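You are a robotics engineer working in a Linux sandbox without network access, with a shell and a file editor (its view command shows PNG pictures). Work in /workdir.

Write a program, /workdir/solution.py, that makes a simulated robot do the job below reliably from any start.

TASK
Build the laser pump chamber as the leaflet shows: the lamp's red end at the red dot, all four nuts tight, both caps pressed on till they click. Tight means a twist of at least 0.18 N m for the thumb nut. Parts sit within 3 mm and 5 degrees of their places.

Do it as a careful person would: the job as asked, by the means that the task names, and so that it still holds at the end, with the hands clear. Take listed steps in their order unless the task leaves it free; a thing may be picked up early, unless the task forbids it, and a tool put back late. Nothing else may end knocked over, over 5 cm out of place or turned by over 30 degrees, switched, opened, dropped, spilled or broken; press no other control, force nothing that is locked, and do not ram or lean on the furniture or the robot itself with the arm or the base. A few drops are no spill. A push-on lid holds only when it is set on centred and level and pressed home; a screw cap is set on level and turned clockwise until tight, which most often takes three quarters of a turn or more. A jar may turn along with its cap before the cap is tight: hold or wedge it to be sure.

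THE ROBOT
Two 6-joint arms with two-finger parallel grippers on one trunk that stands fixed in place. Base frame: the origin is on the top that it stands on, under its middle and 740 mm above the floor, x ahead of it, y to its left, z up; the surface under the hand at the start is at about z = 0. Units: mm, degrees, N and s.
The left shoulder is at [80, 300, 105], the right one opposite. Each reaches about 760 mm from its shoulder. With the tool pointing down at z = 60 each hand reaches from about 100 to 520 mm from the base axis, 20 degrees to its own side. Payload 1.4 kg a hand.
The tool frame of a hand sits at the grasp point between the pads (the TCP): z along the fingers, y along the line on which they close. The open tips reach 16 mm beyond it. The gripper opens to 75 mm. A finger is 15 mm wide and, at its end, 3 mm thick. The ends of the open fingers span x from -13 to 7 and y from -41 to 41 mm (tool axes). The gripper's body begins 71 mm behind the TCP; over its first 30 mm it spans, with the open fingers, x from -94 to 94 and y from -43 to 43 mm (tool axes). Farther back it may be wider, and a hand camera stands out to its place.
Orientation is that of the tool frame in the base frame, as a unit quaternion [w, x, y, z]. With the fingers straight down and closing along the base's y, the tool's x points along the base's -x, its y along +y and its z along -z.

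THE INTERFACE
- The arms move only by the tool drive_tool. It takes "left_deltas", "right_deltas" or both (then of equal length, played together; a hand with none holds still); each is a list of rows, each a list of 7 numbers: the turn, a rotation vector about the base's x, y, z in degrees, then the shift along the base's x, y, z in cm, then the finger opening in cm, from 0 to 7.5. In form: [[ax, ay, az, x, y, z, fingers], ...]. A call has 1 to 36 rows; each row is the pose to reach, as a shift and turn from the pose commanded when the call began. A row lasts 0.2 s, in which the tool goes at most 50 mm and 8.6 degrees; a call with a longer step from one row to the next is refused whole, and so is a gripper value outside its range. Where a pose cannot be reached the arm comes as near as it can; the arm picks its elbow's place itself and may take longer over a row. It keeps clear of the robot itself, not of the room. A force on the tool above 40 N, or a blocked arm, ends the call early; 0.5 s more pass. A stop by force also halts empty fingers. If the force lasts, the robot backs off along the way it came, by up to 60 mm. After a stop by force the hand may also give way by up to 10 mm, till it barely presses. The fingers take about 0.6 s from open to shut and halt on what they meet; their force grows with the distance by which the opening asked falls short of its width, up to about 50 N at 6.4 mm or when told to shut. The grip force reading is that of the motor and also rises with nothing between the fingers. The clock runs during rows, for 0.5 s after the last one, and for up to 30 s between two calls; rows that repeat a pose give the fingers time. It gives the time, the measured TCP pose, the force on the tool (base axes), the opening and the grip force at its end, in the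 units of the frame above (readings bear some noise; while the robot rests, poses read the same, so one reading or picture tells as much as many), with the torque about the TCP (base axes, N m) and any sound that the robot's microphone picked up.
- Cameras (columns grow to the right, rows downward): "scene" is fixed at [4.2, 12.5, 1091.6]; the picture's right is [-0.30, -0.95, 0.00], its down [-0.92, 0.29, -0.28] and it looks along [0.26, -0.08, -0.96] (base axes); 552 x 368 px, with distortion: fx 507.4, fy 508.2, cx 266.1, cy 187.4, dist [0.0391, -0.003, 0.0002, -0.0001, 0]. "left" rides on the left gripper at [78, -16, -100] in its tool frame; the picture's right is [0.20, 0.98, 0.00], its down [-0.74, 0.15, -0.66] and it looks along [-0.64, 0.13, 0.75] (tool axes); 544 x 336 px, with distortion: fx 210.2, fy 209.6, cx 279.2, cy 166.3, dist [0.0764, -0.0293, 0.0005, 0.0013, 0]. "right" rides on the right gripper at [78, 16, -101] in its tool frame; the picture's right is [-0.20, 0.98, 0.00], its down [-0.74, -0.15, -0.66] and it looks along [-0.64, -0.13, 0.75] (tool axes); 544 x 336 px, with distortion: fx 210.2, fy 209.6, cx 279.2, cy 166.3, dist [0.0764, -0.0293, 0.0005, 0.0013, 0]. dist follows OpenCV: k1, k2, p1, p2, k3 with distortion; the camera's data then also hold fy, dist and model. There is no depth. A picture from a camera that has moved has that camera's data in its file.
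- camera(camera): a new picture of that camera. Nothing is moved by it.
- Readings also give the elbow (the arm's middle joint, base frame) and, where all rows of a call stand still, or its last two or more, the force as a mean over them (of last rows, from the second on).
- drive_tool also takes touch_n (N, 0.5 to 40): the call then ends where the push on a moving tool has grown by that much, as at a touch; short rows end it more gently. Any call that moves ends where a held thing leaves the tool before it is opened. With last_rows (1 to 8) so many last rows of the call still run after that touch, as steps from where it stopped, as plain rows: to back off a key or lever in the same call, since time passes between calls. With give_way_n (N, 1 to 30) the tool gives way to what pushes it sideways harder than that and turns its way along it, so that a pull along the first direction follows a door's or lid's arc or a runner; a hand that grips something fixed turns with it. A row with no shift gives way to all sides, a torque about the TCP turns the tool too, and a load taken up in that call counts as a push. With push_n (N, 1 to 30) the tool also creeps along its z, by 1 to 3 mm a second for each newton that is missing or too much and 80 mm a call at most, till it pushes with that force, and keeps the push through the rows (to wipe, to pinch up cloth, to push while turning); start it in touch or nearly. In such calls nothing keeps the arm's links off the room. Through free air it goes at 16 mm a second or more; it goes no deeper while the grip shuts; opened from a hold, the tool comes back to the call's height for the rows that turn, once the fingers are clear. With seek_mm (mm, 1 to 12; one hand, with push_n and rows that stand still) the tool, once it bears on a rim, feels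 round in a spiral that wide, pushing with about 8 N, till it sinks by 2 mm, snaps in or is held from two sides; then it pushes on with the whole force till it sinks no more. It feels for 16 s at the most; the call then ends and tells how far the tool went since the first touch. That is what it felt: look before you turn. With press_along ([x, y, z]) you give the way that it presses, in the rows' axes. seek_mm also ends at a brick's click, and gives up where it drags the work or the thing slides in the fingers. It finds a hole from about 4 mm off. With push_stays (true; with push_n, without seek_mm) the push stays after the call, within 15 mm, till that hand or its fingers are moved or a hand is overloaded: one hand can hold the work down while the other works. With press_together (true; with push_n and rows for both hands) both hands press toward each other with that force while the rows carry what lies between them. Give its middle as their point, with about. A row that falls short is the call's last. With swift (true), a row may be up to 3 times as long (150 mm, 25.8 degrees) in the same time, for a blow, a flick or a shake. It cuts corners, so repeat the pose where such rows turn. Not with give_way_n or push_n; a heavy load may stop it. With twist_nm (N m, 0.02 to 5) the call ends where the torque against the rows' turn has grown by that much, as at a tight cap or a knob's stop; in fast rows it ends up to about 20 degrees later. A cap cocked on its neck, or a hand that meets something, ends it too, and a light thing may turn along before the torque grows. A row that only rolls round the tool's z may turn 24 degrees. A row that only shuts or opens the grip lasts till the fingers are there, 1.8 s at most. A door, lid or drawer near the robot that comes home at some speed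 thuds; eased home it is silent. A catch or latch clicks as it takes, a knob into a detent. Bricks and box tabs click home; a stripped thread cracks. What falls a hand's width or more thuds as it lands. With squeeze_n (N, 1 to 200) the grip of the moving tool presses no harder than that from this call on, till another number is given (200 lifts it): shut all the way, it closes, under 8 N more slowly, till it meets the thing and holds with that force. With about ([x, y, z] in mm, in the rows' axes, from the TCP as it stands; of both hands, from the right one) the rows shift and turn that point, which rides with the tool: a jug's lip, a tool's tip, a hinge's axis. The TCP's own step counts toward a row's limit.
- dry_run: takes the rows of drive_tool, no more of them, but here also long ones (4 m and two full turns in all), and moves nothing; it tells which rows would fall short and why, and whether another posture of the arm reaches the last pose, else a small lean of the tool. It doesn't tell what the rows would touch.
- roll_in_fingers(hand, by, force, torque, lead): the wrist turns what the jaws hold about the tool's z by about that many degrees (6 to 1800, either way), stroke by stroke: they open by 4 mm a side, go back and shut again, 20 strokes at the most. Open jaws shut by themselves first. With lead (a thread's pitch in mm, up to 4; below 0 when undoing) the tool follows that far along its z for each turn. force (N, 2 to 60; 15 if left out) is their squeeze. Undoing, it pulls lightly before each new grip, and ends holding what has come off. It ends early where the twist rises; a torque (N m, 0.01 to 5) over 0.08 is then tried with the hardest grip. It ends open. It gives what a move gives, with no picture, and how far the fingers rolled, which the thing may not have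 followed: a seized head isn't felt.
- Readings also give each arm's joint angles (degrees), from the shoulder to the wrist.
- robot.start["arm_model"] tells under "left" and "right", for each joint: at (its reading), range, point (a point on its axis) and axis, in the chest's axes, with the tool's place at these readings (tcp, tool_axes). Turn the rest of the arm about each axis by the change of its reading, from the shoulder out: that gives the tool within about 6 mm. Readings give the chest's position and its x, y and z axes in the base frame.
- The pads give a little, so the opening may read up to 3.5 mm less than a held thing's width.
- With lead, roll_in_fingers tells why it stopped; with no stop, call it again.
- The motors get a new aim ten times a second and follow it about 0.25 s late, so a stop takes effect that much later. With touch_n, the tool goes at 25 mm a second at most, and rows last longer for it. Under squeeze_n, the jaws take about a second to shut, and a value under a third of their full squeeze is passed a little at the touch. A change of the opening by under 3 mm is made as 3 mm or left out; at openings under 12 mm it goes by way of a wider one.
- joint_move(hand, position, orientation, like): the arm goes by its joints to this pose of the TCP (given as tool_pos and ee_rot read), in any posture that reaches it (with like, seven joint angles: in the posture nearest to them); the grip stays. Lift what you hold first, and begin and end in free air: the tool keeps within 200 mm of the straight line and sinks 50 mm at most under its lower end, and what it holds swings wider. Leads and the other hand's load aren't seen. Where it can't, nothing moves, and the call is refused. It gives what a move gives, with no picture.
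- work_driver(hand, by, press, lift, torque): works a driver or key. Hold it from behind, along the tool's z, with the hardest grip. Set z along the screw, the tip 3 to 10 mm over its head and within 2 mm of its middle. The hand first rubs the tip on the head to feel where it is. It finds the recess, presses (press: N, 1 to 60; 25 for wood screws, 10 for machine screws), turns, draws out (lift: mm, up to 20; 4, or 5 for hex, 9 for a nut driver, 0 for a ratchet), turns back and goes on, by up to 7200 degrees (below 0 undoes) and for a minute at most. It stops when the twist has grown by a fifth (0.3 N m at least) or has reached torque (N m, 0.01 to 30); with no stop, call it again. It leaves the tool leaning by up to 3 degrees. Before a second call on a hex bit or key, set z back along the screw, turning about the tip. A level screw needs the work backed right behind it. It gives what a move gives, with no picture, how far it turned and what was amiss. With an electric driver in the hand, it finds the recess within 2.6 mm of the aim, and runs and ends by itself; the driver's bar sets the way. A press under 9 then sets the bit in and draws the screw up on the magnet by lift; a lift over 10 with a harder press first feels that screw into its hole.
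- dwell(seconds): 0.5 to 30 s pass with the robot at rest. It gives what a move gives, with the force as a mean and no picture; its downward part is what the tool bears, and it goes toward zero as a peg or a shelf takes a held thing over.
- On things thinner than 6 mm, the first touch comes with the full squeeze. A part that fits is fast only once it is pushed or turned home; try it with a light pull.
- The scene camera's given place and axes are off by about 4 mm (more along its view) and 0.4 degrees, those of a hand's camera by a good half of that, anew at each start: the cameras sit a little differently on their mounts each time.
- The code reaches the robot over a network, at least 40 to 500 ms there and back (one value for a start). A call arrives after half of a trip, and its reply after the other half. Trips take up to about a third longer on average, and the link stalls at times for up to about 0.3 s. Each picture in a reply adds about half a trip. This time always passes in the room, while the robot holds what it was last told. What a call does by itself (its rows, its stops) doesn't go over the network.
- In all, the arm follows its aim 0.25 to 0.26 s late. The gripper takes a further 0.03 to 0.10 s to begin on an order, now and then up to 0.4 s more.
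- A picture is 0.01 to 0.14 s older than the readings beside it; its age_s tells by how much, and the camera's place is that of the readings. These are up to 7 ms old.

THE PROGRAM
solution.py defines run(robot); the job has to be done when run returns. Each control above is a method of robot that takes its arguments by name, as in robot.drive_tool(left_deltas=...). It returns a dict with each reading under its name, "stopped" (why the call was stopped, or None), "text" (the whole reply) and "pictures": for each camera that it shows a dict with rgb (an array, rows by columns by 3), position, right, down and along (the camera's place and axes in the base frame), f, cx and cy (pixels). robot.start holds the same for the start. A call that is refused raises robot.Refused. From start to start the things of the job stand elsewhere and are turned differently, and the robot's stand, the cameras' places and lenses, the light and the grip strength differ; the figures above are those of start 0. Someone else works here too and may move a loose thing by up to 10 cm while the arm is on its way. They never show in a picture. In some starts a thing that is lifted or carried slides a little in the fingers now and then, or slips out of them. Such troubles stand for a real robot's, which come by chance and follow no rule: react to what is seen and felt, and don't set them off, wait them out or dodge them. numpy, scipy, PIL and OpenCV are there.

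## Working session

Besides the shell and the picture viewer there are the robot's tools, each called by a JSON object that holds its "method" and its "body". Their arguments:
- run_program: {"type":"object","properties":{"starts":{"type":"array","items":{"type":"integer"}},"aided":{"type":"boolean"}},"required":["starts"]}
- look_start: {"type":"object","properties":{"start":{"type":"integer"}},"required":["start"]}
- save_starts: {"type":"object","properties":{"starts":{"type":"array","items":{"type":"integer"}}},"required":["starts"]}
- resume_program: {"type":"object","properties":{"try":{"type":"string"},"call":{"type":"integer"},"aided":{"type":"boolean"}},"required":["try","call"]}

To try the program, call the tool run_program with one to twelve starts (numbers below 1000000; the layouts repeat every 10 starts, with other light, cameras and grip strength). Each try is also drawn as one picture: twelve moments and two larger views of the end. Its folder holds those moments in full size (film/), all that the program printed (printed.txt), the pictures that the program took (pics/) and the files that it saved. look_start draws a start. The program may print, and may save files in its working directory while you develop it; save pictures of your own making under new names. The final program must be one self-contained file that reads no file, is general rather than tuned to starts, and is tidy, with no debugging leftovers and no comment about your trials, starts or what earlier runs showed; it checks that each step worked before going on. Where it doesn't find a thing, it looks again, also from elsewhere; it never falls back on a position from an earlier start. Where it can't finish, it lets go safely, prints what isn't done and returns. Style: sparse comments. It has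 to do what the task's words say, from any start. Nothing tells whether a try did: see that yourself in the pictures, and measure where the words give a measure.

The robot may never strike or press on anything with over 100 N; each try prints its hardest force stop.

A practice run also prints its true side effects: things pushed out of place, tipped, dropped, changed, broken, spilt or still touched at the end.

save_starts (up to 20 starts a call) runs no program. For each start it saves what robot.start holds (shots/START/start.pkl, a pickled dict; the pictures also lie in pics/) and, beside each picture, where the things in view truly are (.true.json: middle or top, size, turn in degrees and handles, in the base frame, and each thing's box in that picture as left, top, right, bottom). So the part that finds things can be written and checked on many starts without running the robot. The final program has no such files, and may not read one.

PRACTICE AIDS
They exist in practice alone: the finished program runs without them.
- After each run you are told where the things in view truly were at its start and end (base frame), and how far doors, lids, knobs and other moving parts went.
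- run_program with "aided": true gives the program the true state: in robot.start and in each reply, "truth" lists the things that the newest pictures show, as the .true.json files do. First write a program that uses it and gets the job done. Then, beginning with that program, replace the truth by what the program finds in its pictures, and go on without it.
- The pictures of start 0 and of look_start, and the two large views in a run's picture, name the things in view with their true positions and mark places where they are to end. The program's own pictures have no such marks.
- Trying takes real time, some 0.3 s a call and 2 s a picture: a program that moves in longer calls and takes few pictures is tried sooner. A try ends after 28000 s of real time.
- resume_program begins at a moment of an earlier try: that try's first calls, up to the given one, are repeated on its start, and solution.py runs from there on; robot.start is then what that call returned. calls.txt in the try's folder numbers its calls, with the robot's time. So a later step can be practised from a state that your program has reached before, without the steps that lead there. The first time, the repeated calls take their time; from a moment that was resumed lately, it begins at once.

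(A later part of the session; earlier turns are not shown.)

```bash
cd /workdir && cat dev/p2_vis.py dev/p4_arm.py
```

```text
# ---------------------------------------------------------------- pictures

CELL = 3
GRID = np.mgrid[110:600:CELL, -500:460:CELL, 0:1].transpose(3, 1, 2, 0)[0].astype(float)


class View:
    """One picture of a hand camera, whose frame is pose."""

    def __init__(self, picture):
        self.image = picture['rgb'].astype(np.float32)
        self.focal = np.array([picture['f'], picture.get('fy', picture['f'])])
        self.centre = np.array([picture['cx'], picture['cy']])
        self.dist = np.array(picture.get('dist', np.zeros(5)), float)
        self.free = np.zeros(self.image.shape[:2], bool)
        self.free[3:-3, 3:-3] = True
        self.pose, self.colours = np.eye(4), None

    def classify(self, grey):
        """Sorts the pixels by colour, given how a grey as bright as the table looks."""
        f = np.log(cv2.GaussianBlur(self.image, (0, 0), 0.8) + 4) - grey
        light, a, b = f.mean(2), f[..., 0] - f[..., 1], f[..., 2] - f[..., 1]
        plain = np.hypot(a, b) < 0.13
        self.colours = {
            'white': plain & (light > 0.05) & (light + 14 * (a - b) > 1.1), 'grey': plain & (a > -0.07) & (light > -0.2),
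            'black': (light < -0.2) & (a > -0.06) & (a < 0.15) & (b > -0.15),
            'gold': (a > -0.05) & (a < 0.2 - 0.25 * b) & (b < -0.42), 'orange': (a > 0.2 - 0.25 * b) & (b < -0.45),
            'red': (a > 0.55) & (b > -0.4), 'pink': (a > 0.12) & (b > 0.08),
            'blue': (a < -0.3) & (b > 0.42), 'green': (a < -0.32) & (b < -0.14)}

    def blobs(self, colour, z):
        _, _, stats, middles = cv2.connectedComponentsWithStats((self.colours[colour] & self.free).astype(np.uint8))
        middles = middles[1:][stats[1:, 4] > 50]
        return self.on_level(middles, z) if len(middles) else []

    def from_above(self, layer, z):
        """A layer of the picture laid onto the table's grid at height z; 0.4 where nothing is seen."""
        points = apply(inv(self.pose), GRID + z * UP).astype(np.float32)
        pixels = self.project(points).astype(np.float32)
        pixels[(points[..., 2] < 30) | ((points * points).sum(2) > 430 ** 2)] = -9
        return cv2.remap(np.where(self.free, layer, 0.4).astype(np.float32), pixels, None, cv2.INTER_LINEAR,
                         borderValue=0.4)

    def search(self, kind, lie, count):
        """The likeliest places for a part that lies on the table like the frame lie."""
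        if (self.colours[kind.patches[0][0]] & self.free).sum() < 40:
            return []
        boxes = [apply(lie, box) for _, box in kind.patches_at(lie)]
        maps = [np.minimum(*(self.from_above(self.colours[colour], z) for z in (box[:, 2].min(), box[:, 2].max())))
                for (colour, _), box in zip(kind.patches, boxes)]
        cells = np.argwhere(cv2.blur(maps[0], (2, 2)) > 0.7)
        if len(cells) < 4:
            return []
        half = int(np.linalg.norm(np.vstack(boxes)[:, :2], axis=1).max() / CELL) + 5
        window = tuple(slice(max(lo - 2 * half, 0), hi + 2 * half) for lo, hi in zip(cells.min(0), cells.max(0)))
        grid = GRID[window]
        yaws = np.arange(0, 360 / (len(kind.spins) if abs(lie[2, 2]) > 0.9 else 1), 15 if half < 13 else 6)
        scores = np.zeros((len(yaws),) + grid.shape[:2], np.float32)
        for score, yaw in zip(scores, yaws):
            for layer, box in zip(maps, boxes):
                inner = np.zeros((2 * half + 1,) * 2, np.uint8)
                hull = cv2.convexHull((8 * (apply(at(0, 0, 0, yaw), box)[:, 1::-1] / CELL + half)).astype(np.int32))
                cv2.fillConvexPoly(inner, hull, 1, shift=3)
                band = cv2.dilate(inner, None, iterations=3) - cv2.dilate(inner, None)
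                score += cv2.filter2D(layer[window], -1, inner / inner.sum() - band / band.sum()) / len(maps)
        found, best = [], scores.max(0)
        while len(found) < count and best.max() > 0.35:
            i, j = np.unravel_index(best.argmax(), best.shape)
            place, pivot = at(*grid[i, j], yaws[scores[:, i, j].argmax()]), boxes[0].mean(0)
            spins = (0, -6, 6, -12, 12) if norm(pivot[:2]) > 30 else (0,)
            found.append([place @ at(*pivot, spin) @ at(*-pivot) @ lie for spin in spins])
            best[np.linalg.norm(grid - grid[i, j], axis=2) < 18] = 0
        return sum(found, [])

    def filling(self, kind, m):
        """The share of the part's patches that is in view, and the share of that in the right colour."""
        seen, right = [], []
        for colour, box in kind.patches_at(m):
            points = apply(inv(self.pose) @ m, cloud([box], 4))
            pixels = self.project(points)
            free = self.lookup(self.free, pixels) & (points[:, 2] > 15)
            seen.append(free.mean())
            right.append((self.lookup(self.colours[colour], pixels) & free).mean())
        return min(seen[0], np.mean(seen)), min(right[0] / (seen[0] + 1e-6), sum(right) / (sum(seen) + 1e-6))

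    def strays(self, colour, points):
        """How many millimetres each point of the world is from where the picture has that colour."""
        gaps = cv2.distanceTransform((~(self.free & self.colours[colour])).astype(np.uint8), cv2.DIST_L2, 3)
        points = apply(inv(self.pose), points)
        pixels = self.project(points)
        gap = self.lookup(gaps, pixels) * points[..., 2] / self.focal[0]
        return np.where(self.lookup(self.free, pixels) & (points[..., 2] > 15), gap, np.nan)

    def distance(self, m):
        return norm(m[:3, 3] - self.pose[:3, 3])

    def hide(self, shape, m):
        self.free &= ~self.silhouette([points for _, points in shape.solids], m, 2)

    def project(self, points):
        z = np.maximum(points[..., 2], 1e-3)
        x, y = points[..., 0] / z, points[..., 1] / z
        r = np.minimum(x * x + y * y, 2.6)
        k1, k2, p1, p2, k3 = self.dist
        g = 1 + r * (k1 + r * (k2 + r * k3))
        return np.stack([x * g + 2 * p1 * x * y + p2 * (r + 2 * x * x),
                         y * g + p1 * (r + 2 * y * y) + 2 * p2 * x * y], -1) * self.focal + self.centre

    def on_level(self, pixels, z):
        """Where the rays through these pixels meet a level plane, in the world."""
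        k = np.array([[self.focal[0], 0, self.centre[0]], [0, self.focal[1], self.centre[1]], [0, 0, 1]])
        flat = cv2.undistortPoints(np.array(pixels, float).reshape(-1, 1, 2), k, self.dist).reshape(-1, 2)
        rays = np.c_[flat, np.ones(len(flat))] @ self.pose[:3, :3].T
        return self.pose[:3, 3] + rays * ((z - self.pose[2, 3]) / np.minimum(rays[:, 2:], -1e-3))

    def lookup(self, layer, pixels):
        h, w = self.free.shape
        i = np.clip(pixels.round(), 0, [w - 1, h - 1]).astype(int)
        return layer[i[..., 1], i[..., 0]]

    def silhouette(self, pieces, m, grow=0):
        mask = np.zeros(self.free.shape, np.uint8)
        for points in pieces:
            points = apply(inv(self.pose) @ m, points)
            if points[:, 2].max() > 10:
                points[:, 2] = np.maximum(points[:, 2], 10)
                hull = cv2.convexHull((8 * self.project(points).clip(-3000, 3000)).astype(np.int32))
                cv2.fillConvexPoly(mask, hull, 1, shift=3)
        return (cv2.dilate(mask, np.ones((2 * grow + 1,) * 2, np.uint8)) if grow else mask) > 0

    def outline(self, shape, m, others):
        """A shape's visible edge points, their pixels and their normals; frames are in the camera's axes."""
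        points, tangents = shape.edges(inv(m)[:3, 3])
        seen = apply(m, points)
        pixels = self.project(seen)
        step = self.project(apply(m, points + 0.2 * tangents)) - pixels
        ok = self.lookup(self.free, pixels) & (seen[:, 2] > 15)
        ok &= np.linalg.norm(step, axis=1) * seen[:, 2] > 0.05 * self.focal[0]
        for other, pose in others:
            back = inv(pose)
            ok[ok] = ~other.hides(back[:3, 3], apply(back, seen[ok]), -0.1)
        step = unit(step[ok])
        return points[ok], pixels[ok], np.c_[-step[:, 1], step[:, 0]]

    def outlines(self, items):
        """The outline of each fitted model in a list of (shape, frame, fitted); the rest only hide them."""
        models = [(shape, inv(self.pose) @ m) for shape, m, _ in items]
        for i, (_, _, fitted) in enumerate(items):
            if fitted:
                outline = self.outline(*models[i], models[:i] + models[i + 1:])
                if len(outline[0]):
                    yield i, *outline

    def snap(self, pixels, normals, reach):
        """Distance along each normal to the likeliest image edge, and a weight for it."""
        k = np.arange(-reach - 1.5, reach + 1.6, 0.5)
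        grid = pixels[:, None] + normals[:, None] * k[:, None]
        along = np.c_[normals[:, 1], -normals[:, 0]][:, None]
        line = sum(cv2.remap(self.image, (grid + a * along).astype(np.float32), None, cv2.INTER_CUBIC,
                             borderMode=cv2.BORDER_REPLICATE) for a in (-1.2, 0, 1.2)) / 3
        slope = np.linalg.norm(line[:, 3:-1] + line[:, 4:] - line[:, :-4] - line[:, 1:-3], axis=2) / 2
        before, mid, after, k = slope[:, :-2], slope[:, 1:-1], slope[:, 2:], k[3:-3]
        score = ((mid >= before) & (mid > after)) * mid / (mid + 25) * np.exp(-0.5 * (k / (0.7 * reach)) ** 2)
        rows, i = np.arange(len(pixels)), score.argmax(1)
        a, b, c = before[rows, i], mid[rows, i], after[rows, i]
        found = score.max(1) > 0
        return found * (k[i] + 0.25 * (a - c) / np.minimum(a - 2 * b + c, -1e-6)), found * b * b / (b * b + 144)


def fit(views, items, sigma, reaches=(5, 3, 2, 2), start=None):
    """Finds the parameters x, near zero by sigma, that lay the models' edges on those of the pictures.

    items(x) lists the models. Returns x and the share of the edge points that match.
    """
    sigma = np.array(sigma, float)
    x = np.zeros(len(sigma)) if start is None else np.array(start, float)
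    share = 0.0
    for reach in reaches:
        varied = [items(x + d) for d in 0.01 * np.eye(len(x))]
        rows = []
        for view in views:
            camera = inv(view.pose)
            for i, points, pixels, normals in view.outlines(items(x)):
                moved = np.array([view.project(apply(camera @ v[i][1], points)) - pixels for v in varied])
                rows.append((100 * (moved * normals).sum(2).T, *view.snap(pixels, normals, reach)))
        if sum(len(r[0]) for r in rows) < 12:
            return x, 0.0
        jac, error, weight = (np.concatenate(a) for a in zip(*rows))
        step = np.zeros(len(x))
        for scale in np.geomspace(reach / 2, max(0.45, reach / 5), 5):
            w = weight / (1 + ((error - jac @ step) / scale) ** 2) ** 2 / 0.36
            step = np.linalg.solve(jac.T @ (jac * w[:, None]) + np.diag(sigma ** -2),
                                   jac.T @ (w * error) - x / sigma ** 2)
        x = x + step
        share = float((weight * np.exp(-0.5 * ((error - jac @ step) / 0.7) ** 2)).mean())
    return x, share


def best_fit(views, items, sigma, tries, reaches=(6, 4, 3, 2), enough=0.68):
    best = (np.zeros(len(sigma)), 0.0)
    for i in range(tries):
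        start = RANDOM.normal(size=len(sigma)) * sigma * 0.6 * (i > 0)
        best = max(best, fit(views, items, sigma, reaches, start), key=lambda r: r[1])
        if best[1] > enough:
            break
    return fit(views, items, sigma, (2,), best[0])


def fit_part(views, kind, pose, sigma, others=(), tries=4, within=np.eye(4), **options):
    """Fits a part near its likely pose in the frame within. Returns that pose and how well the pictures agree.

    A tube looks much the same when slid along its axis, so it is tried from several places.
    """
    hiding, fits = [(shape, m, False) for shape, m in others], []
    for slide in (0, 3, -3, 6, -6, 9, -9) if kind.axis == 1 and tries > 1 else (0,):
        start = pose @ at(0, slide)
        x, share = best_fit(views, lambda x: [(kind.shape, within @ nudge(start, x), True)] + hiding, sigma,
                            1 if slide else tries, **options)
        fits.append((kind.align(nudge(start, x), pose), share - 0.004 * abs(slide)))
    return max(fits, key=lambda f: f[1])


# ---------------------------------------------------------------- arms

class Retry(Exception):
    """A step went wrong in a way that another go may mend. lost: a part's kind and its last known pose."""

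    def __init__(self, text, lost=None, fell=False):
        super().__init__(text)
        self.lost, self.fell = lost, fell


class Arm(Chain):
    """Moves one hand. Poses are where the tool truly is, as far as that has been learnt."""

    STIFFNESS = np.array([85, 85, 85, 10, 9, 9])  # N m per radian
    SWINGS = np.outer(np.repeat([1, -0.75, 0.55, -0.4, 0.25, -0.1, 0], 2), [0.55, 1.2, 1.2, 0.9, 0.7, 0.6])

    def __init__(self, robot, side):
        super().__init__(robot.start, side)
        self.robot, self.side = robot, side
        self.sign = 1 if side == 'left' else -1
        self.q = self.home.copy()
        self.opening, self.clicked, self.touching = 75.0, False, False
        self.kind = self.held = self.grey = None
        self.take(robot.start)
        self.aim = self.read
        picture = robot.start['pictures'][side]
        axes = Rotation.from_matrix(np.array([picture['right'], picture['down'], picture['along']]).T)
        self.mount = inv(self.read) @ frame(axes.as_matrix(), picture['position'])

    def take(self, reply):
        w, x, y, z = reply[self.side + '_ee_rot']
        self.read = frame(Rotation.from_quat([x, y, z, w]).as_matrix(), reply[self.side + '_tool_pos'])
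        rough = np.array(reply[self.side + '_joint angles'])[self.joints]
        motors = self.solve([self.read], self.nominal, rough, margin=-20)[0][0]
        self.q = np.clip(self.q, motors - self.PLAY, motors + self.PLAY)
        self.gap, self.torque = reply[self.side + '_finger_gap'], reply[self.side + '_moment'][2]
        self.force = np.array(reply[self.side + '_contact_force'])
        self.stopped, self.short = reply['stopped'], 'out of reach' in reply['text']
        self.clicked |= any(sound in str(reply.get('heard')) for sound in ('snap', 'click'))
        if reply.get('heard') or self.stopped or self.short:
            note('EVENT', reply.get('heard'), str(self.stopped)[:90], self.short)
        if self.stopped or self.short:
            self.aim = self.read
        if self.kind and (self.gap < 4 or 'left the tool' in str(self.stopped)):
            kind, self.kind = self.kind, None
            raise Retry(f'the {kind.name} slipped out of the fingers', (kind, self.pose @ self.held), fell=True)

    @property
    def pose(self):
        return self.actual([self.q])[0][0]

    def call(self, control, deltas, **options):
        rows = [[*map(float, d[3:]), *map(float, d[:3] / 10), self.opening / 10] for d in deltas]
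        try:
            return control(**{self.side + '_deltas': rows}, **options)
        except self.robot.Refused as refusal:
            raise Retry(f'a move was refused: {refusal}') from None

    def drive(self, path, in_touch=False, **options):
        """In free air each drive makes up for the lag of the last; in touch that would pile up force."""
        lead = self.PLAY * np.tanh(np.diff(np.vstack([self.q, path]), axis=0) / 0.05)
        frames = [self.aim if in_touch or self.touching else self.read]
        for goal in self.nominal(path + lead)[0]:
            start, step = frames[-1], offset(frames[-1], goal)
            n = 1 + int(max(norm(step[:3]) / 45, norm(step[3:]) / 8.3))
            frames += [nudge(start, step * (i + 1) / n) for i in range(n)]
        self.touching = in_touch
        for i in range(1, len(frames), 35):
            deltas = list(offset(frames[i - 1], np.array(frames[i:i + 35])))
            reply = self.call(self.robot.drive_tool, deltas + deltas[-1:], **options)
            self.q, self.aim = path[-1] - 2 * lead[-1], frames[-1]
            self.take(reply)
            if self.stopped or self.short:
                break

    def play(self, path, speed=30, **options):
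        """Drives through rows of joint angles at about speed mm a row."""
        path = np.vstack([self.q, path])
        frames = self.nominal(path)[0]
        steps = offset(frames[:-1], frames[1:])
        cost = np.max([np.linalg.norm(steps[:, :3], axis=1) / speed, np.linalg.norm(steps[:, 3:], axis=1) / 6,
                       np.abs(np.diff(path, axis=0)).max(1) / 9], 0)
        done = np.r_[0, np.cumsum(cost + 1e-6)]
        n = math.ceil(done[-1] * 1.25)
        t = np.arange(1, n + 1) / n
        t = done[-1] * (t - 0.24 * np.sin(2 * math.pi * t) / (2 * math.pi))
        self.drive(np.array([np.interp(t, done, joint) for joint in path.T]).T, **options)

    def reaches(self, poses):
        """Whether the arm gets through these poses without meeting the robot itself."""
        stops = self.solve(poses, firmness=1)[0]
        path = np.vstack([np.linspace(self.q, stops[0], 8)[1:], stops[1:]])
        return 'meet' not in self.call(self.robot.dry_run, offset(self.read, self.nominal(path)[0]))['text']

    def near(self, poses):
        return self.solve(poses, start=self.q, firmness=2, margin=1.5)[0]

    def place_on(self, path):
        return int(np.abs(path - self.q).max(1).argmin())

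    def line(self, goal, speed=20, **options):
        """Goes straight to a pose; the tool leans if it has to."""
        start = self.pose
        step = offset(start, goal)
        n = 1 + int(norm(step) / 15)
        self.play(self.near([nudge(start, step * (i + 1) / n) for i in range(n)]), speed, **options)

    def feel(self, goal):
        """Goes to a pose unless it touches something. The joints' friction may feign a touch, so it tries twice."""
        self.line(goal, touch_n=12)
        if self.stopped and norm(offset(self.pose, goal)) > 6:
            self.line(goal, touch_n=12)

    def settle(self, goal, within):
        for _ in range(2):
            miss = offset(self.pose, goal)
            if norm(miss[:2]) > within or abs(miss[2]) > 2 * within or norm(miss[3:]) > 1.2 * within:
                self.line(goal)

    def centre(self, goal):
        """Comes to rest at a nearby pose in dying swings, which leaves no joint held off by its friction."""
        self.drive(self.near([goal]) + self.SWINGS)

    def rub(self, pose, widths, heights, heading=0.0, veer=0.2):
        """Sweeps to and fro through a pose, in ever other directions, while sinking."""
        t = np.arange(1, 36)
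        sweep = np.linspace(*widths, 35) * np.sin(t * math.pi / 3.5)
        z = np.interp(t, (0, 27, 35), heights)
        shifts = np.c_[sweep * np.cos(heading + veer * t), sweep * np.sin(heading + veer * t), z]
        self.drive(self.near([at(*shift) @ pose for shift in shifts]), in_touch=True)

    def bear(self, pose, forces):
        """Pushes straight down at a pose, a force a row, by loading each joint's spring with its share."""
        q = self.near([pose])
        levers = -np.degrees(self.nominal(q)[1][0, 2]) / 1000
        self.drive(q + np.degrees(np.outer(forces, levers / self.STIFFNESS)), in_touch=True)

    def relax(self):
        self.line(self.pose, in_touch=True)

    def grip(self, opening, squeeze=200):
        self.opening = float(min(opening, 75))
        self.take(self.call(self.robot.drive_tool, np.zeros((2, 6)), squeeze_n=squeeze))

    def look(self):
        view = View(self.robot.camera(camera=self.side)['pictures'][self.side])
        view.q, view.gap = self.q, self.gap
        if self.grey is not None:
            self.prepare(view)
        return view

    def prepare(self, view):
        view.pose = self.actual([view.q])[0][0] @ self.mount
        view.free &= ~view.silhouette(hand_solids(view.gap), view.pose @ inv(self.mount), 3)
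        view.classify(self.grey)

    def find_mount(self, views):
        """Fits the camera's place on the hand to the fingers, which stand out in the mean of the pictures."""
        view = copy.copy(views[0])
        view.image, view.pose = np.mean([v.image for v in views], 0), np.eye(4)
        fingers = finger_edges(75)
        starts = [(0, 0, 0)] + list(itertools.product((-2.5, 2.5), repeat=3))
        x, share = max((fit([view], lambda x: [(fingers, inv(nudge(self.mount, x)), True)], [2.5] * 3 + [0.15] * 3,
                            (10, 6, 4, 3, 2, 2), [*s, 0, 0, 0]) for s in starts), key=lambda r: r[1])
        note('mount', share, x)
        if share > 0.6:
            self.mount = nudge(self.mount, x)
```

```bash
cd /workdir && cat dev/vp.py && cat runs/041_start131/printed.txt && head -5 runs/041_start131/calls.txt && wc -l runs/041_start131/calls.txt && ls runs/041_start131/pics | grep png | wc -l && ls runs/041_start131 && cat runs/041_start130/printed.txt && cat runs/041_start133/printed.txt
```

```text
# vp.py scale RUNDIR n n ... : saved pictures side by side (upright)
import sys,glob,cv2,numpy as np
sc=float(sys.argv[1]);d=glob.glob('/workdir/runs/'+sys.argv[2])[0];ims=[]
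for a in sys.argv[3:]:
    f=glob.glob(f'{d}/pics/{int(a):03d}_*.png')[0];im=cv2.resize(cv2.imread(f)[::-1,::-1],None,fx=sc,fy=sc,interpolation=cv2.INTER_AREA if sc<1 else cv2.INTER_CUBIC)
    cv2.putText(im,f.split('/')[-1][:-4],(3,14),0,.5,(0,255,255),1);ims.append(im)
k=max(1,int(1400/ims[0].shape[1]));ims+=[ims[0]*0]*(-len(ims)%k if len(ims)>k else 0)
cv2.imwrite('/workdir/v/a.png',np.vstack([np.hstack(ims[i:i+k]) for i in range(0,len(ims),k)]))
Trouble with the near left thumb nut: the thumb nut slipped out of the fingers.
Trouble with the near left thumb nut: the thumb nut is not where it was.
Trouble with the far left thumb nut: the fingers did not close on the thumb nut.
Trouble with the far left thumb nut: the fingers did not close on the thumb nut.
Trouble with the far left thumb nut: the thumb nut is not where it was.
Trouble with the near right thumb nut: the thumb nut cannot be gripped where it seems to lie.
Trouble with the near right thumb nut: the thumb nut is not where it was.
Trouble with the near right thumb nut: the thumb nut cannot be gripped where it seems to lie.
Trouble with the near right thumb nut: the fingers did not close on the thumb nut.
Trouble with the near right thumb nut: the fingers did not close on the thumb nut.
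Trouble with the near right thumb nut: the fingers did not close on the thumb nut.
Trouble with the near right thumb nut: the fingers did not close on the thumb nut.
Trouble with the near right thumb nut: the thumb nut cannot be gripped where it seems to lie.
Trouble with the near right thumb nut: the fingers did not close on the thumb nut.
Not done: near right thumb nut, blue cap, orange cap.
1 1.2 s drive_tool
2 1.3 s camera
3 3.3 s drive_tool
4 3.4 s camera
5 5.2 s drive_tool
856 runs/041_start131/calls.txt
169
calls.txt
film
film.png
pics
printed.txt
solution.py
Trouble with the right clamp: the clamp slipped out of the fingers.
Trouble with the left clamp: the clamp slipped out of the fingers.
Trouble with the left clamp: the clamp does not come to lie as it should.
Trouble with the left clamp: the clamp cannot be gripped where it seems to lie.
Trouble with the cover: the cover slipped out of the fingers.
The pump chamber is built.
Trouble with the arched reflector: the arched reflector does not go into its seat.
Trouble with the arched reflector: the arched reflector does not go into its seat.
Trouble with the arched reflector: the arched reflector does not go into its seat.
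Trouble with the arched reflector: the arched reflector does not go into its seat.
Trouble with the arched reflector: the arched reflector does not go into its seat.
Trouble with the arched reflector: the arched reflector does not go into its seat.
Trouble with the arched reflector: the arched reflector does not go into its seat.
Trouble with the arched reflector: the arched reflector does not go into its seat.
Trouble with the arched reflector: the arched reflector does not go into its seat.
Not done: arched reflector, right clamp, left clamp, cover, far right thumb nut, near left thumb nut, far left thumb nut, near right thumb nut, blue cap, orange cap.
```

```bash
cd /workdir && cat sol.sh && cat dev/devrun.py
```

```text
#!/bin/bash
# sol.sh [run call [extra]] : write the dev stub
cd /workdir
echo "import sys;sys.path.insert(0,'/workdir/dev')
import devrun" > solution.py
if [ -z "$1" ]; then echo "def run(robot):devrun.main(robot)" >> solution.py
else echo "def run(robot):devrun.main(robot,${3:-None},('$1',$2))" >> solution.py; fi
"""dev wrapper: loads the pieces, logs every call for offline replay"""
import sys,glob,pickle,time,os,traceback,numpy as np,cv2
sys.path.insert(0,'/workdir/dev');sys.path.insert(0,'/workdir')
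import types
MOD=sys.modules['job']=types.ModuleType('job');G=MOD.__dict__;N=[0];N0=[0];SAVE=[None]
np.set_printoptions(suppress=True,linewidth=220,precision=2)
def fmt(a):
    if isinstance(a,(float,np.floating)):return f'{a:.2f}'
    if isinstance(a,np.ndarray):return '['+' '.join(f'{x:.1f}' for x in a.ravel())+']'
    if isinstance(a,tuple):return '('+' '.join(fmt(x) for x in a)+')'
    return str(a)
LOG=[]
def note(*a):LOG.append(f'#{N[0]} '+' '.join(fmt(x) for x in a))
def draw(v,items,sc=2):
    im=cv2.resize(v.image.clip(0,255).astype(np.uint8),None,fx=sc,fy=sc,interpolation=cv2.INTER_CUBIC)
    for i,p,px,n in v.outlines(items):
        if 1:
            e,w=v.snap(px,n,2)
            for a,ee,ww in zip(px,e,w):
                c=(0,255,0) if ww>.4 and abs(ee)<.6 else (255,0,0) if ww>.4 else (0,120,255)
                cv2.circle(im,tuple(int(t) for t in ((a+.5)*sc-.5).round()),1,c,-1)
    return im[::-1,::-1,::-1]
SHOT=[None]
def shot(v,items):
    if SHOT[0]:cv2.imwrite(f'{SHOT[0]}/{N[0]:04d}_{len(os.listdir(SHOT[0]))}.jpg',draw(v,items))
class P(pickle.Pickler):
    def persistent_id(s,o):
        if isinstance(o,G['Kind']):return o.name
        if isinstance(o,(Rec,Replay)):return 'robot'
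def checkpoint(job):
    note('CHECKPOINT');job._rs=(G['RANDOM'].bit_generator.state,G.get('RNG'),G.get('DROPPED'))
    if SAVE[0]:P(open(f'{SAVE[0]}/state_{N[0]}.pkl','wb')).dump(job)
def restore(path,robot):
    kinds={k.name:k for k in list(G.values())+list(G['CAPS'].values()) if isinstance(k,G['Kind'])};kinds['robot']=robot
    u=type('U',(pickle.Unpickler,),{'persistent_load':lambda s,n:kinds[n]})(open(path,'rb'))
    N[0]=N0[0]=int(path.split('_')[-1][:-4]);job=u.load()
    if hasattr(job,'_rs'):
        G['RANDOM'].bit_generator.state=job._rs[0]
        if job._rs[1] and 'RNG' in G:G['RNG'],G['DROPPED']=job._rs[1:]
    def rest():
        for seat in job.table.seats:
            if not seat.fast:
                G['checkpoint'](job)
                if not job.install(seat):return
    G['Job'].build=lambda self:rest()
    if 'patch' in G:G['patch'](job)
    return job
def go(robot,state):
    if state:restore(state,robot).work()
    else:G['run'](robot)
LAST=[None]
NAMES={'saddle':'saddle','clamp':'clamp','flat reflector':'flat','arched reflector':'arched','laser rod':'laser rod','lamp':'lamp','cover':'cover','thumb nut':'thumb nut','blue cap':'blue port','orange cap':'orange port'}
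def truth(view,kind,pose):
    T=[t for t in (LAST[0] or []) if NAMES[kind.name] in t['name']]
    if not T:return ''
    p=(view.pose@[0,0,110,1])[:3] if pose is None else (pose@np.r_[(kind.points.min(0)+kind.points.max(0))/2,1])[:3]
    t=min(T,key=lambda t:np.linalg.norm(t['centre']-p))
    return 'T'+(fmt(np.array(t['centre'])) if pose is None else 'err'+fmt(p-t['centre']))+f"y{t['yaw']:.0f}t{t['tilt']}"
G.update(fmt=fmt,truth=truth,checkpoint=checkpoint,note=note,shot=shot,print=lambda *a:(note('PRINT',*a),print(*a)))
def load(extra=None):
    for f in sorted(glob.glob('/workdir/dev/p[0-9]_*.py'))+([extra] if extra else []):exec(compile(open(f).read(),f,'exec'),G)
class Rec:
    def __init__(s,r):
        s.r=r;s.start=r.start;s.Refused=r.Refused;s.f=open('log.pkl','wb');pickle.dump(dict(r.start),s.f)
    def __getattr__(s,name):
        def call(**k):
            N[0]+=1
            try:o=getattr(s.r,name)(**k)
            except s.Refused as e:pickle.dump((name,k,str(e)),s.f);note('REFUSED',e);raise
            pickle.dump((name,k,dict(o)),s.f);s.f.flush();LAST[0]=o.get('truth');open('notes.txt','w').write('\n'.join(LOG)+'\n');return o
        return call
def read(d):
    f=open(d+'/log.pkl','rb');st=pickle.load(f);L=[]
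    try:
        while 1:L.append(pickle.load(f))
    except EOFError:pass
    return st,L
class End(BaseException):pass
class Replay:
    class Refused(Exception):pass
    def __init__(s,d,upto=1e9):s.start,s.L=read(d);s.upto=upto
    def __getattr__(s,name):
        def call(**k):
            i=N[0]-N0[0]
            if i>=len(s.L) or N[0]>=s.upto or s.L[i][0]!=name:raise End()
            o=s.L[i][2];N[0]+=1
            if isinstance(o,str):raise s.Refused(o)
            LAST[0]=o.get('truth')
            return o
        return call
def main(robot,extra=None,state=None):
    if extra:open('extra.py','w').write(open(extra).read())
    load(extra);t=time.process_time();SAVE[0]='.'
    if state:state=glob.glob('/workdir/runs/%s*/state_%d.pkl'%state)[0];open('from.txt','w').write(state)
    try:go(Rec(robot),state)
    except Exception:note(traceback.format_exc());print(traceback.format_exc()[-600:])
    finally:note('cpu',time.process_time()-t);open('notes.txt','w').write('\n'.join(LOG)+'\n')
if __name__=='__main__':
    load(sys.argv[1]+'/extra.py' if os.path.exists(sys.argv[1]+'/extra.py') else None);os.system('rm -rf /tmp/shots;mkdir -p /tmp/shots');SHOT[0]='/tmp/shots'
    d=sys.argv[1];state=open(d+'/from.txt').read() if os.path.exists(d+'/from.txt') else None
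    R=Replay(d,int(sys.argv[2]) if len(sys.argv)>2 else 1e9)
    if len(sys.argv)>3:
        n0=int(state.split('_')[-1][:-4]) if state else 0
        c=[n for n in sorted(int(f.split('_')[-1][:-4]) for f in glob.glob(d+'/state_*.pkl')) if n<int(sys.argv[3])]
        if c:state=f'{d}/state_{c[-1]}.pkl';R.L=R.L[c[-1]-n0:]
    try:go(R,state)
    except End:pass
    finally:open('/tmp/notes.txt','w').write('\n'.join(LOG)+'\n')
```

```bash
cd /workdir && awk '$4=="camera"{n++; printf "%d:%d(%s) ", n, $1, $2}' runs/041_start131/calls.txt | tr ' ' '\n' | tail -110 | tr '\n' ' '; ls runs/041_start131/pics | head -8; ls runs/041_start131/film
```

```text
57:190(369.5) 58:193(372.4) 59:198(377.1) 60:201(383.9) 61:209(412.3) 62:213(416.3) 63:216(420.3) 64:219(423.2) 65:224(428.0) 66:227(436.4) 67:234(457.2) 68:238(461.1) 69:241(465.5) 70:244(468.4) 71:248(472.1) 72:252(480.6) 73:260(516.3) 74:264(520.1) 75:267(525.2) 76:270(528.4) 77:274(532.1) 78:277(541.9) 79:357(772.0) 80:361(780.2) 81:364(782.9) 82:368(786.6) 83:374(794.2) 84:376(797.9) 85:378(805.0) 86:381(820.0) 87:382(820.3) 88:387(827.1) 89:391(835.6) 90:393(839.5) 91:396(851.8) 92:398(855.4) 93:400(861.7) 94:404(890.7) 95:407(893.7) 96:411(897.4) 97:421(918.5) 98:423(922.1) 99:425(929.0) 100:429(946.3) 101:432(949.2) 102:437(953.9) 103:446(977.3) 104:448(981.6) 105:450(985.4) 106:453(995.6) 107:456(998.5) 108:461(1003.2) 109:464(1014.8) 110:573(1269.9) 111:577(1281.6) 112:580(1284.7) 113:586(1293.0) 114:588(1296.7) 115:590(1302.9) 116:594(1319.2) 117:597(1322.2) 118:603(1331.0) 119:605(1335.5) 120:607(1342.6) 121:611(1360.2) 122:612(1360.4) 123:618(1367.3) 124:620(1371.0) 125:622(1377.9) 126:625(1389.8) 127:628(1392.7) 128:633(1397.4) 129:637(1404.7) 130:741(1664.2) 131:743(1672.5) 132:745(1677.0) 133:747(1681.6) 134:751(1704.8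) 135:752(1705.0) 136:754(1709.5) 137:756(1713.1) 138:758(1719.4) 139:760(1732.3) 140:762(1736.0) 141:764(1742.2) 142:768(1757.7) 143:771(1760.5) 144:777(1770.2) 145:779(1774.6) 146:781(1782.4) 147:785(1804.2) 148:788(1807.1) 149:794(1814.4) 150:796(1818.0) 151:798(1821.7) 152:802(1842.4) 153:805(1845.6) 154:812(1854.7) 155:814(1858.5) 156:816(1864.8) 157:820(1878.8) 158:824(1882.9) 159:831(1891.8) 160:833(1895.5) 161:835(1901.8) 162:837(1917.9) 163:839(1921.6) 164:841(1927.9) 165:845(1944.5) 166:850(1949.6) 000_left.json
000_left.png
000_right.json
000_right.png
000_scene.json
000_scene.png
002_right.json
002_right.png
00_0s.png
01_43s.png
02_121s.png
03_177s.png
04_297s.png
05_416s.png
06_660s.png
07_939s.png
08_1170s.png
09_1378s.png
10_1705s.png
11_1959s.png
```

View /workdir/runs/041_start131/film.png

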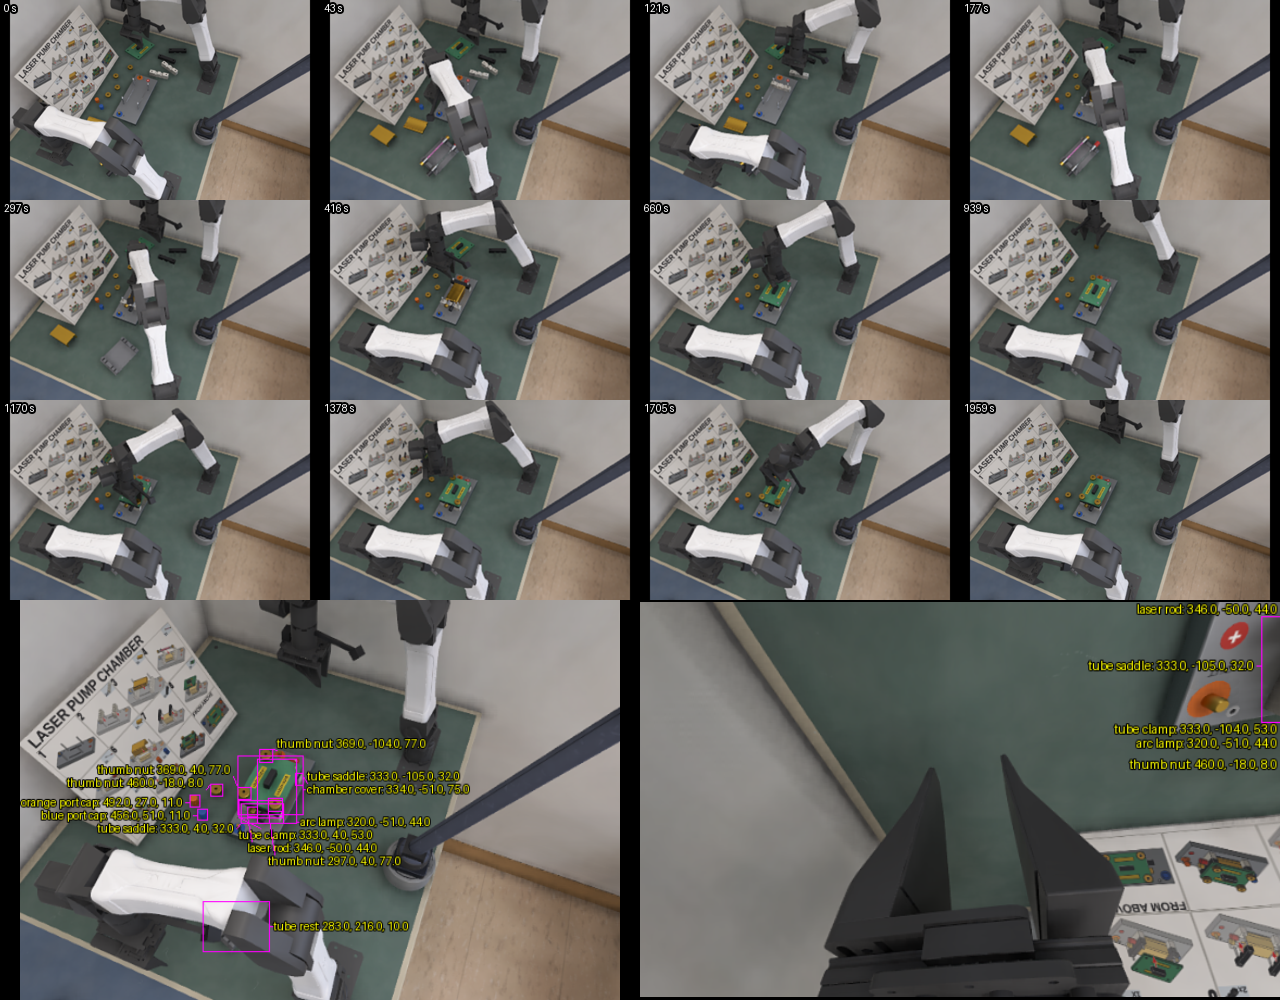

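```bash
cd /workdir && ls runs/041_start131/pics | grep png | sed -n '78,169p' | tr '\n' ' ' && python3 dev/vp.py 0.62 041_start131 113 114 118 119 127 132 134 135 143 144 149 150 153 154 158 159
```

```text
305_right.png 308_right.png 312_right.png 315_right.png 401_right.png 406_right.png 409_right.png 413_right.png 419_right.png 421_right.png 423_right.png 426_right.png 427_right.png 433_right.png 437_right.png 439_right.png 442_right.png 444_right.png 446_right.png 451_right.png 454_right.png 458_right.png 468_right.png 470_right.png 472_right.png 477_right.png 480_right.png 485_right.png 494_right.png 496_right.png 498_right.png 502_right.png 505_right.png 510_right.png 513_right.png 626_right.png 630_right.png 633_right.png 639_right.png 641_right.png 644_right.png 648_right.png 651_right.png 657_right.png 659_right.png 661_right.png 665_right.png 666_right.png 672_right.png 674_right.png 677_right.png 680_right.png 683_right.png 688_right.png 692_right.png 799_right.png 801_right.png 803_right.png 805_right.png 810_right.png 811_right.png 813_right.png 815_right.png 817_right.png 819_right.png 821_right.png 823_right.png 827_right.png 830_right.png 836_right.png 838_right.png 840_right.png 845_right.png 848_right.png 854_right.png 856_right.png 858_right.png 862_right.png 865_right.png 872_right.png 874_right.png 876_right.png 880_right.png 884_right.png 892_right.png 894_right.png 896_right.png 898_right.png 900_right.png 902_right.png 906_right.png 911_right.png Traceback (most recent call last):
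  File "/workdir/dev/vp.py", line 5, in <module>
    f=glob.glob(f'{d}/pics/{int(a):03d}_*.png')[0];im=cv2.resize(cv2.imread(f)[::-1,::-1],None,fx=sc,fy=sc,interpolation=cv2.INTER_AREA if sc<1 else cv2.INTER_CUBIC)
      ~~~~~~~~~~~~~~~~~~~~~~~~~~~~~~~~~~~~~~~~~^^^
IndexError: list index out of range
```

```bash
cd /workdir && python3 dev/vp.py 0.62 041_start131 639 641 648 651 665 666 801 803 805 810 811 827 830 845 848 862
```

```text
(no output)
```

View /workdir/v/a.png

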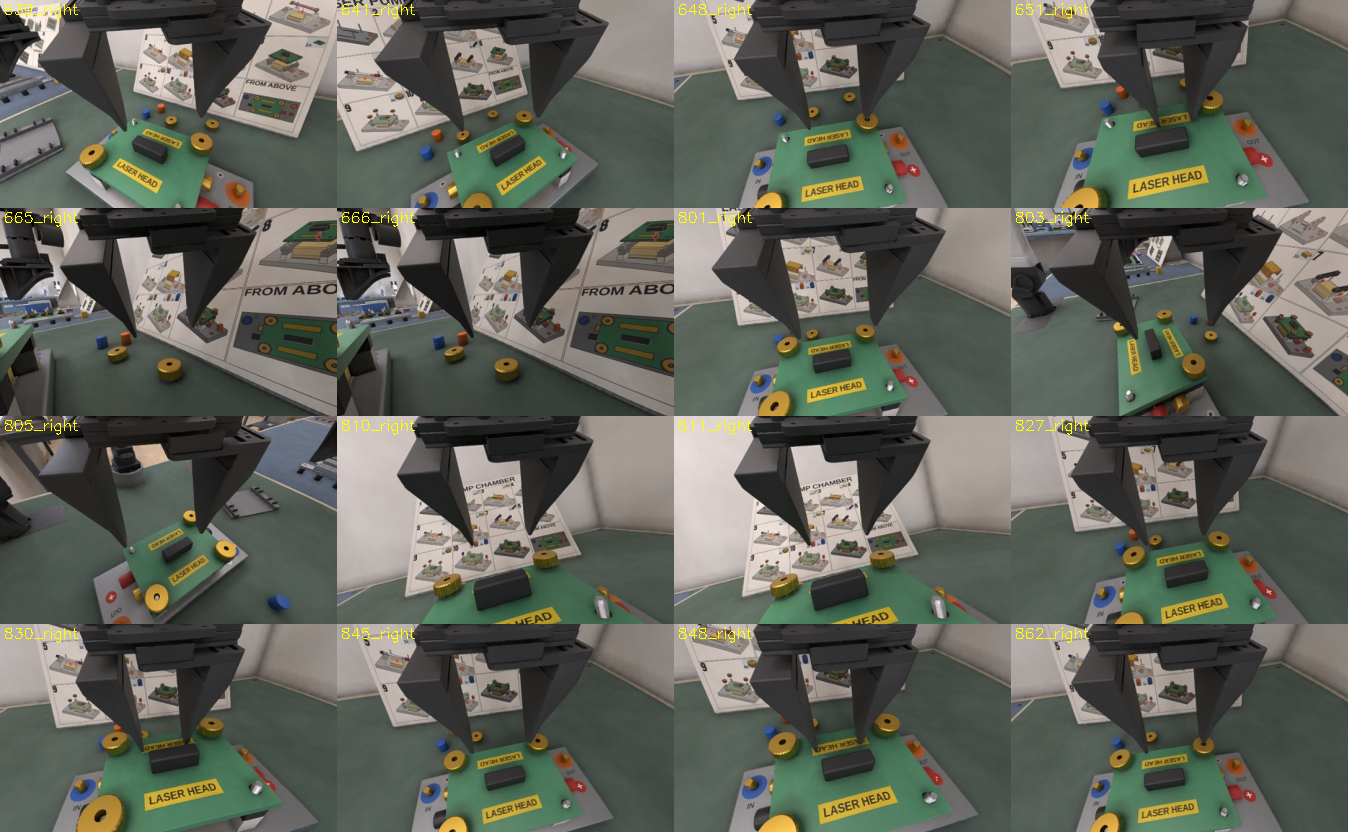

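```bash
cd /workdir && ls runs/041_start133/pics | grep png | sed -n '34,56p' | tr '\n' ' '; sed -n '96,135p' runs/041_start133/calls.txt | tr '\n' ';'; cat dev/lab.py; python3 dev/vp.py 1.25 041_start133 128 131 135 140 2>&1 | tail -1
```

```text
106_right.png 110_right.png 115_left.png 118_left.png 124_left.png 128_left.png 135_left.png 140_left.png 144_left.png 147_left.png 153_left.png 157_left.png 163_left.png 167_left.png 171_left.png 174_left.png 180_left.png 183_left.png 189_left.png 194_left.png 197_left.png 200_left.png 206_left.png 96 190.9 s drive_tool;97 191.1 s camera;98 192.3 s drive_tool;99 193.4 s drive_tool;100 195.1 s drive_tool;101 196.4 s drive_tool;102 196.6 s camera;103 202.2 s drive_tool;104 206.0 s drive_tool;105 206.2 s camera;106 207.9 s drive_tool;107 209.2 s drive_tool;108 217.1 s drive_tool;109 218.6 s drive_tool;110 226.6 s drive_tool;111 226.8 s camera;112 228.1 s drive_tool;113 229.4 s drive_tool;114 230.9 s drive_tool;115 231.1 s camera;116 231.8 s dry_run;117 232.9 s drive_tool;118 236.4 s drive_tool;119 236.6 s camera;120 238.0 s drive_tool;121 239.9 s drive_tool;122 240.2 s camera;123 241.5 s drive_tool;124 242.6 s drive_tool;125 244.7 s drive_tool;126 246.1 s drive_tool;127 246.2 s camera;128 250.8 s drive_tool;129 254.5 s drive_tool;130 254.7 s camera;131 256.6 s drive_tool;132 257.9 s drive_tool;133 265.8 s drive_tool;134 273.8 s drive_tool;135 274.0 s camera;import sys,glob,pickle,time
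sys.path.insert(0,'/workdir/dev');sys.path.insert(0,'/workdir')
for f in sorted(glob.glob('/workdir/dev/p[0-9]_*.py')):exec(compile(open(f).read(),f,'exec'))
from mont import mont
np.set_printoptions(suppress=True,linewidth=200,precision=2)
S=[0,1,2,3,4,5,6,17,18,19]
def tool(r,side):q=r[side+'_ee_rot'];return frame(Rotation.from_quat([*q[1:],q[0]]).as_matrix(),r[side+'_tool_pos'])
def cam(p):return frame(Rotation.from_matrix(np.array([p['right'],p['down'],p['along']]).T).as_matrix(),p['position'])
def draw(v,items,sc=2,col=(255,255,0)):
    im=cv2.resize(v.image.clip(0,255).astype(np.uint8),None,fx=sc,fy=sc,interpolation=cv2.INTER_CUBIC)
    for i,(sh,m,f) in enumerate(items):
        if f:
            p,px,n=v.outline(sh,m,[o[:2] for o in items[:i]+items[i+1:]])
            if len(p)==0:continue
            e,w=v.snap(px,n,2)
            for a,ee,ww in zip(px,e,w):
                c=(0,255,0) if ww>.4 and abs(ee)<.6 else (255,0,0) if ww>.4 else (0,120,255)
                cv2.circle(im,tuple(int(t) for t in ((a+.5)*sc-.5).round()),0 if sc<3 else 1,c,-1)
    return im[...,::-1]
IndexError: list index out of range
```

```bash
cd /workdir && python3 dev/vp.py 1.25 041_start133 124 128 135 140 && cat runs/041_start133/pics/135_left.json | head -40 | tr '\n' ' '
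```

```text
{"position": [311.5, 92.1, 138.3], "right": [0.9798, 0.1992, -0.0179], "down": [0.1537, -0.6927, 0.7047], "along": [0.1281, -0.6933, -0.7093], "f": 210.2, "cx": 279.2, "cy": 166.3, "fy": 209.6, "dist": [0.0764, -0.0293, 0.0005, 0.0013, 0], "model": "radial", "age_s": 0.02}
```

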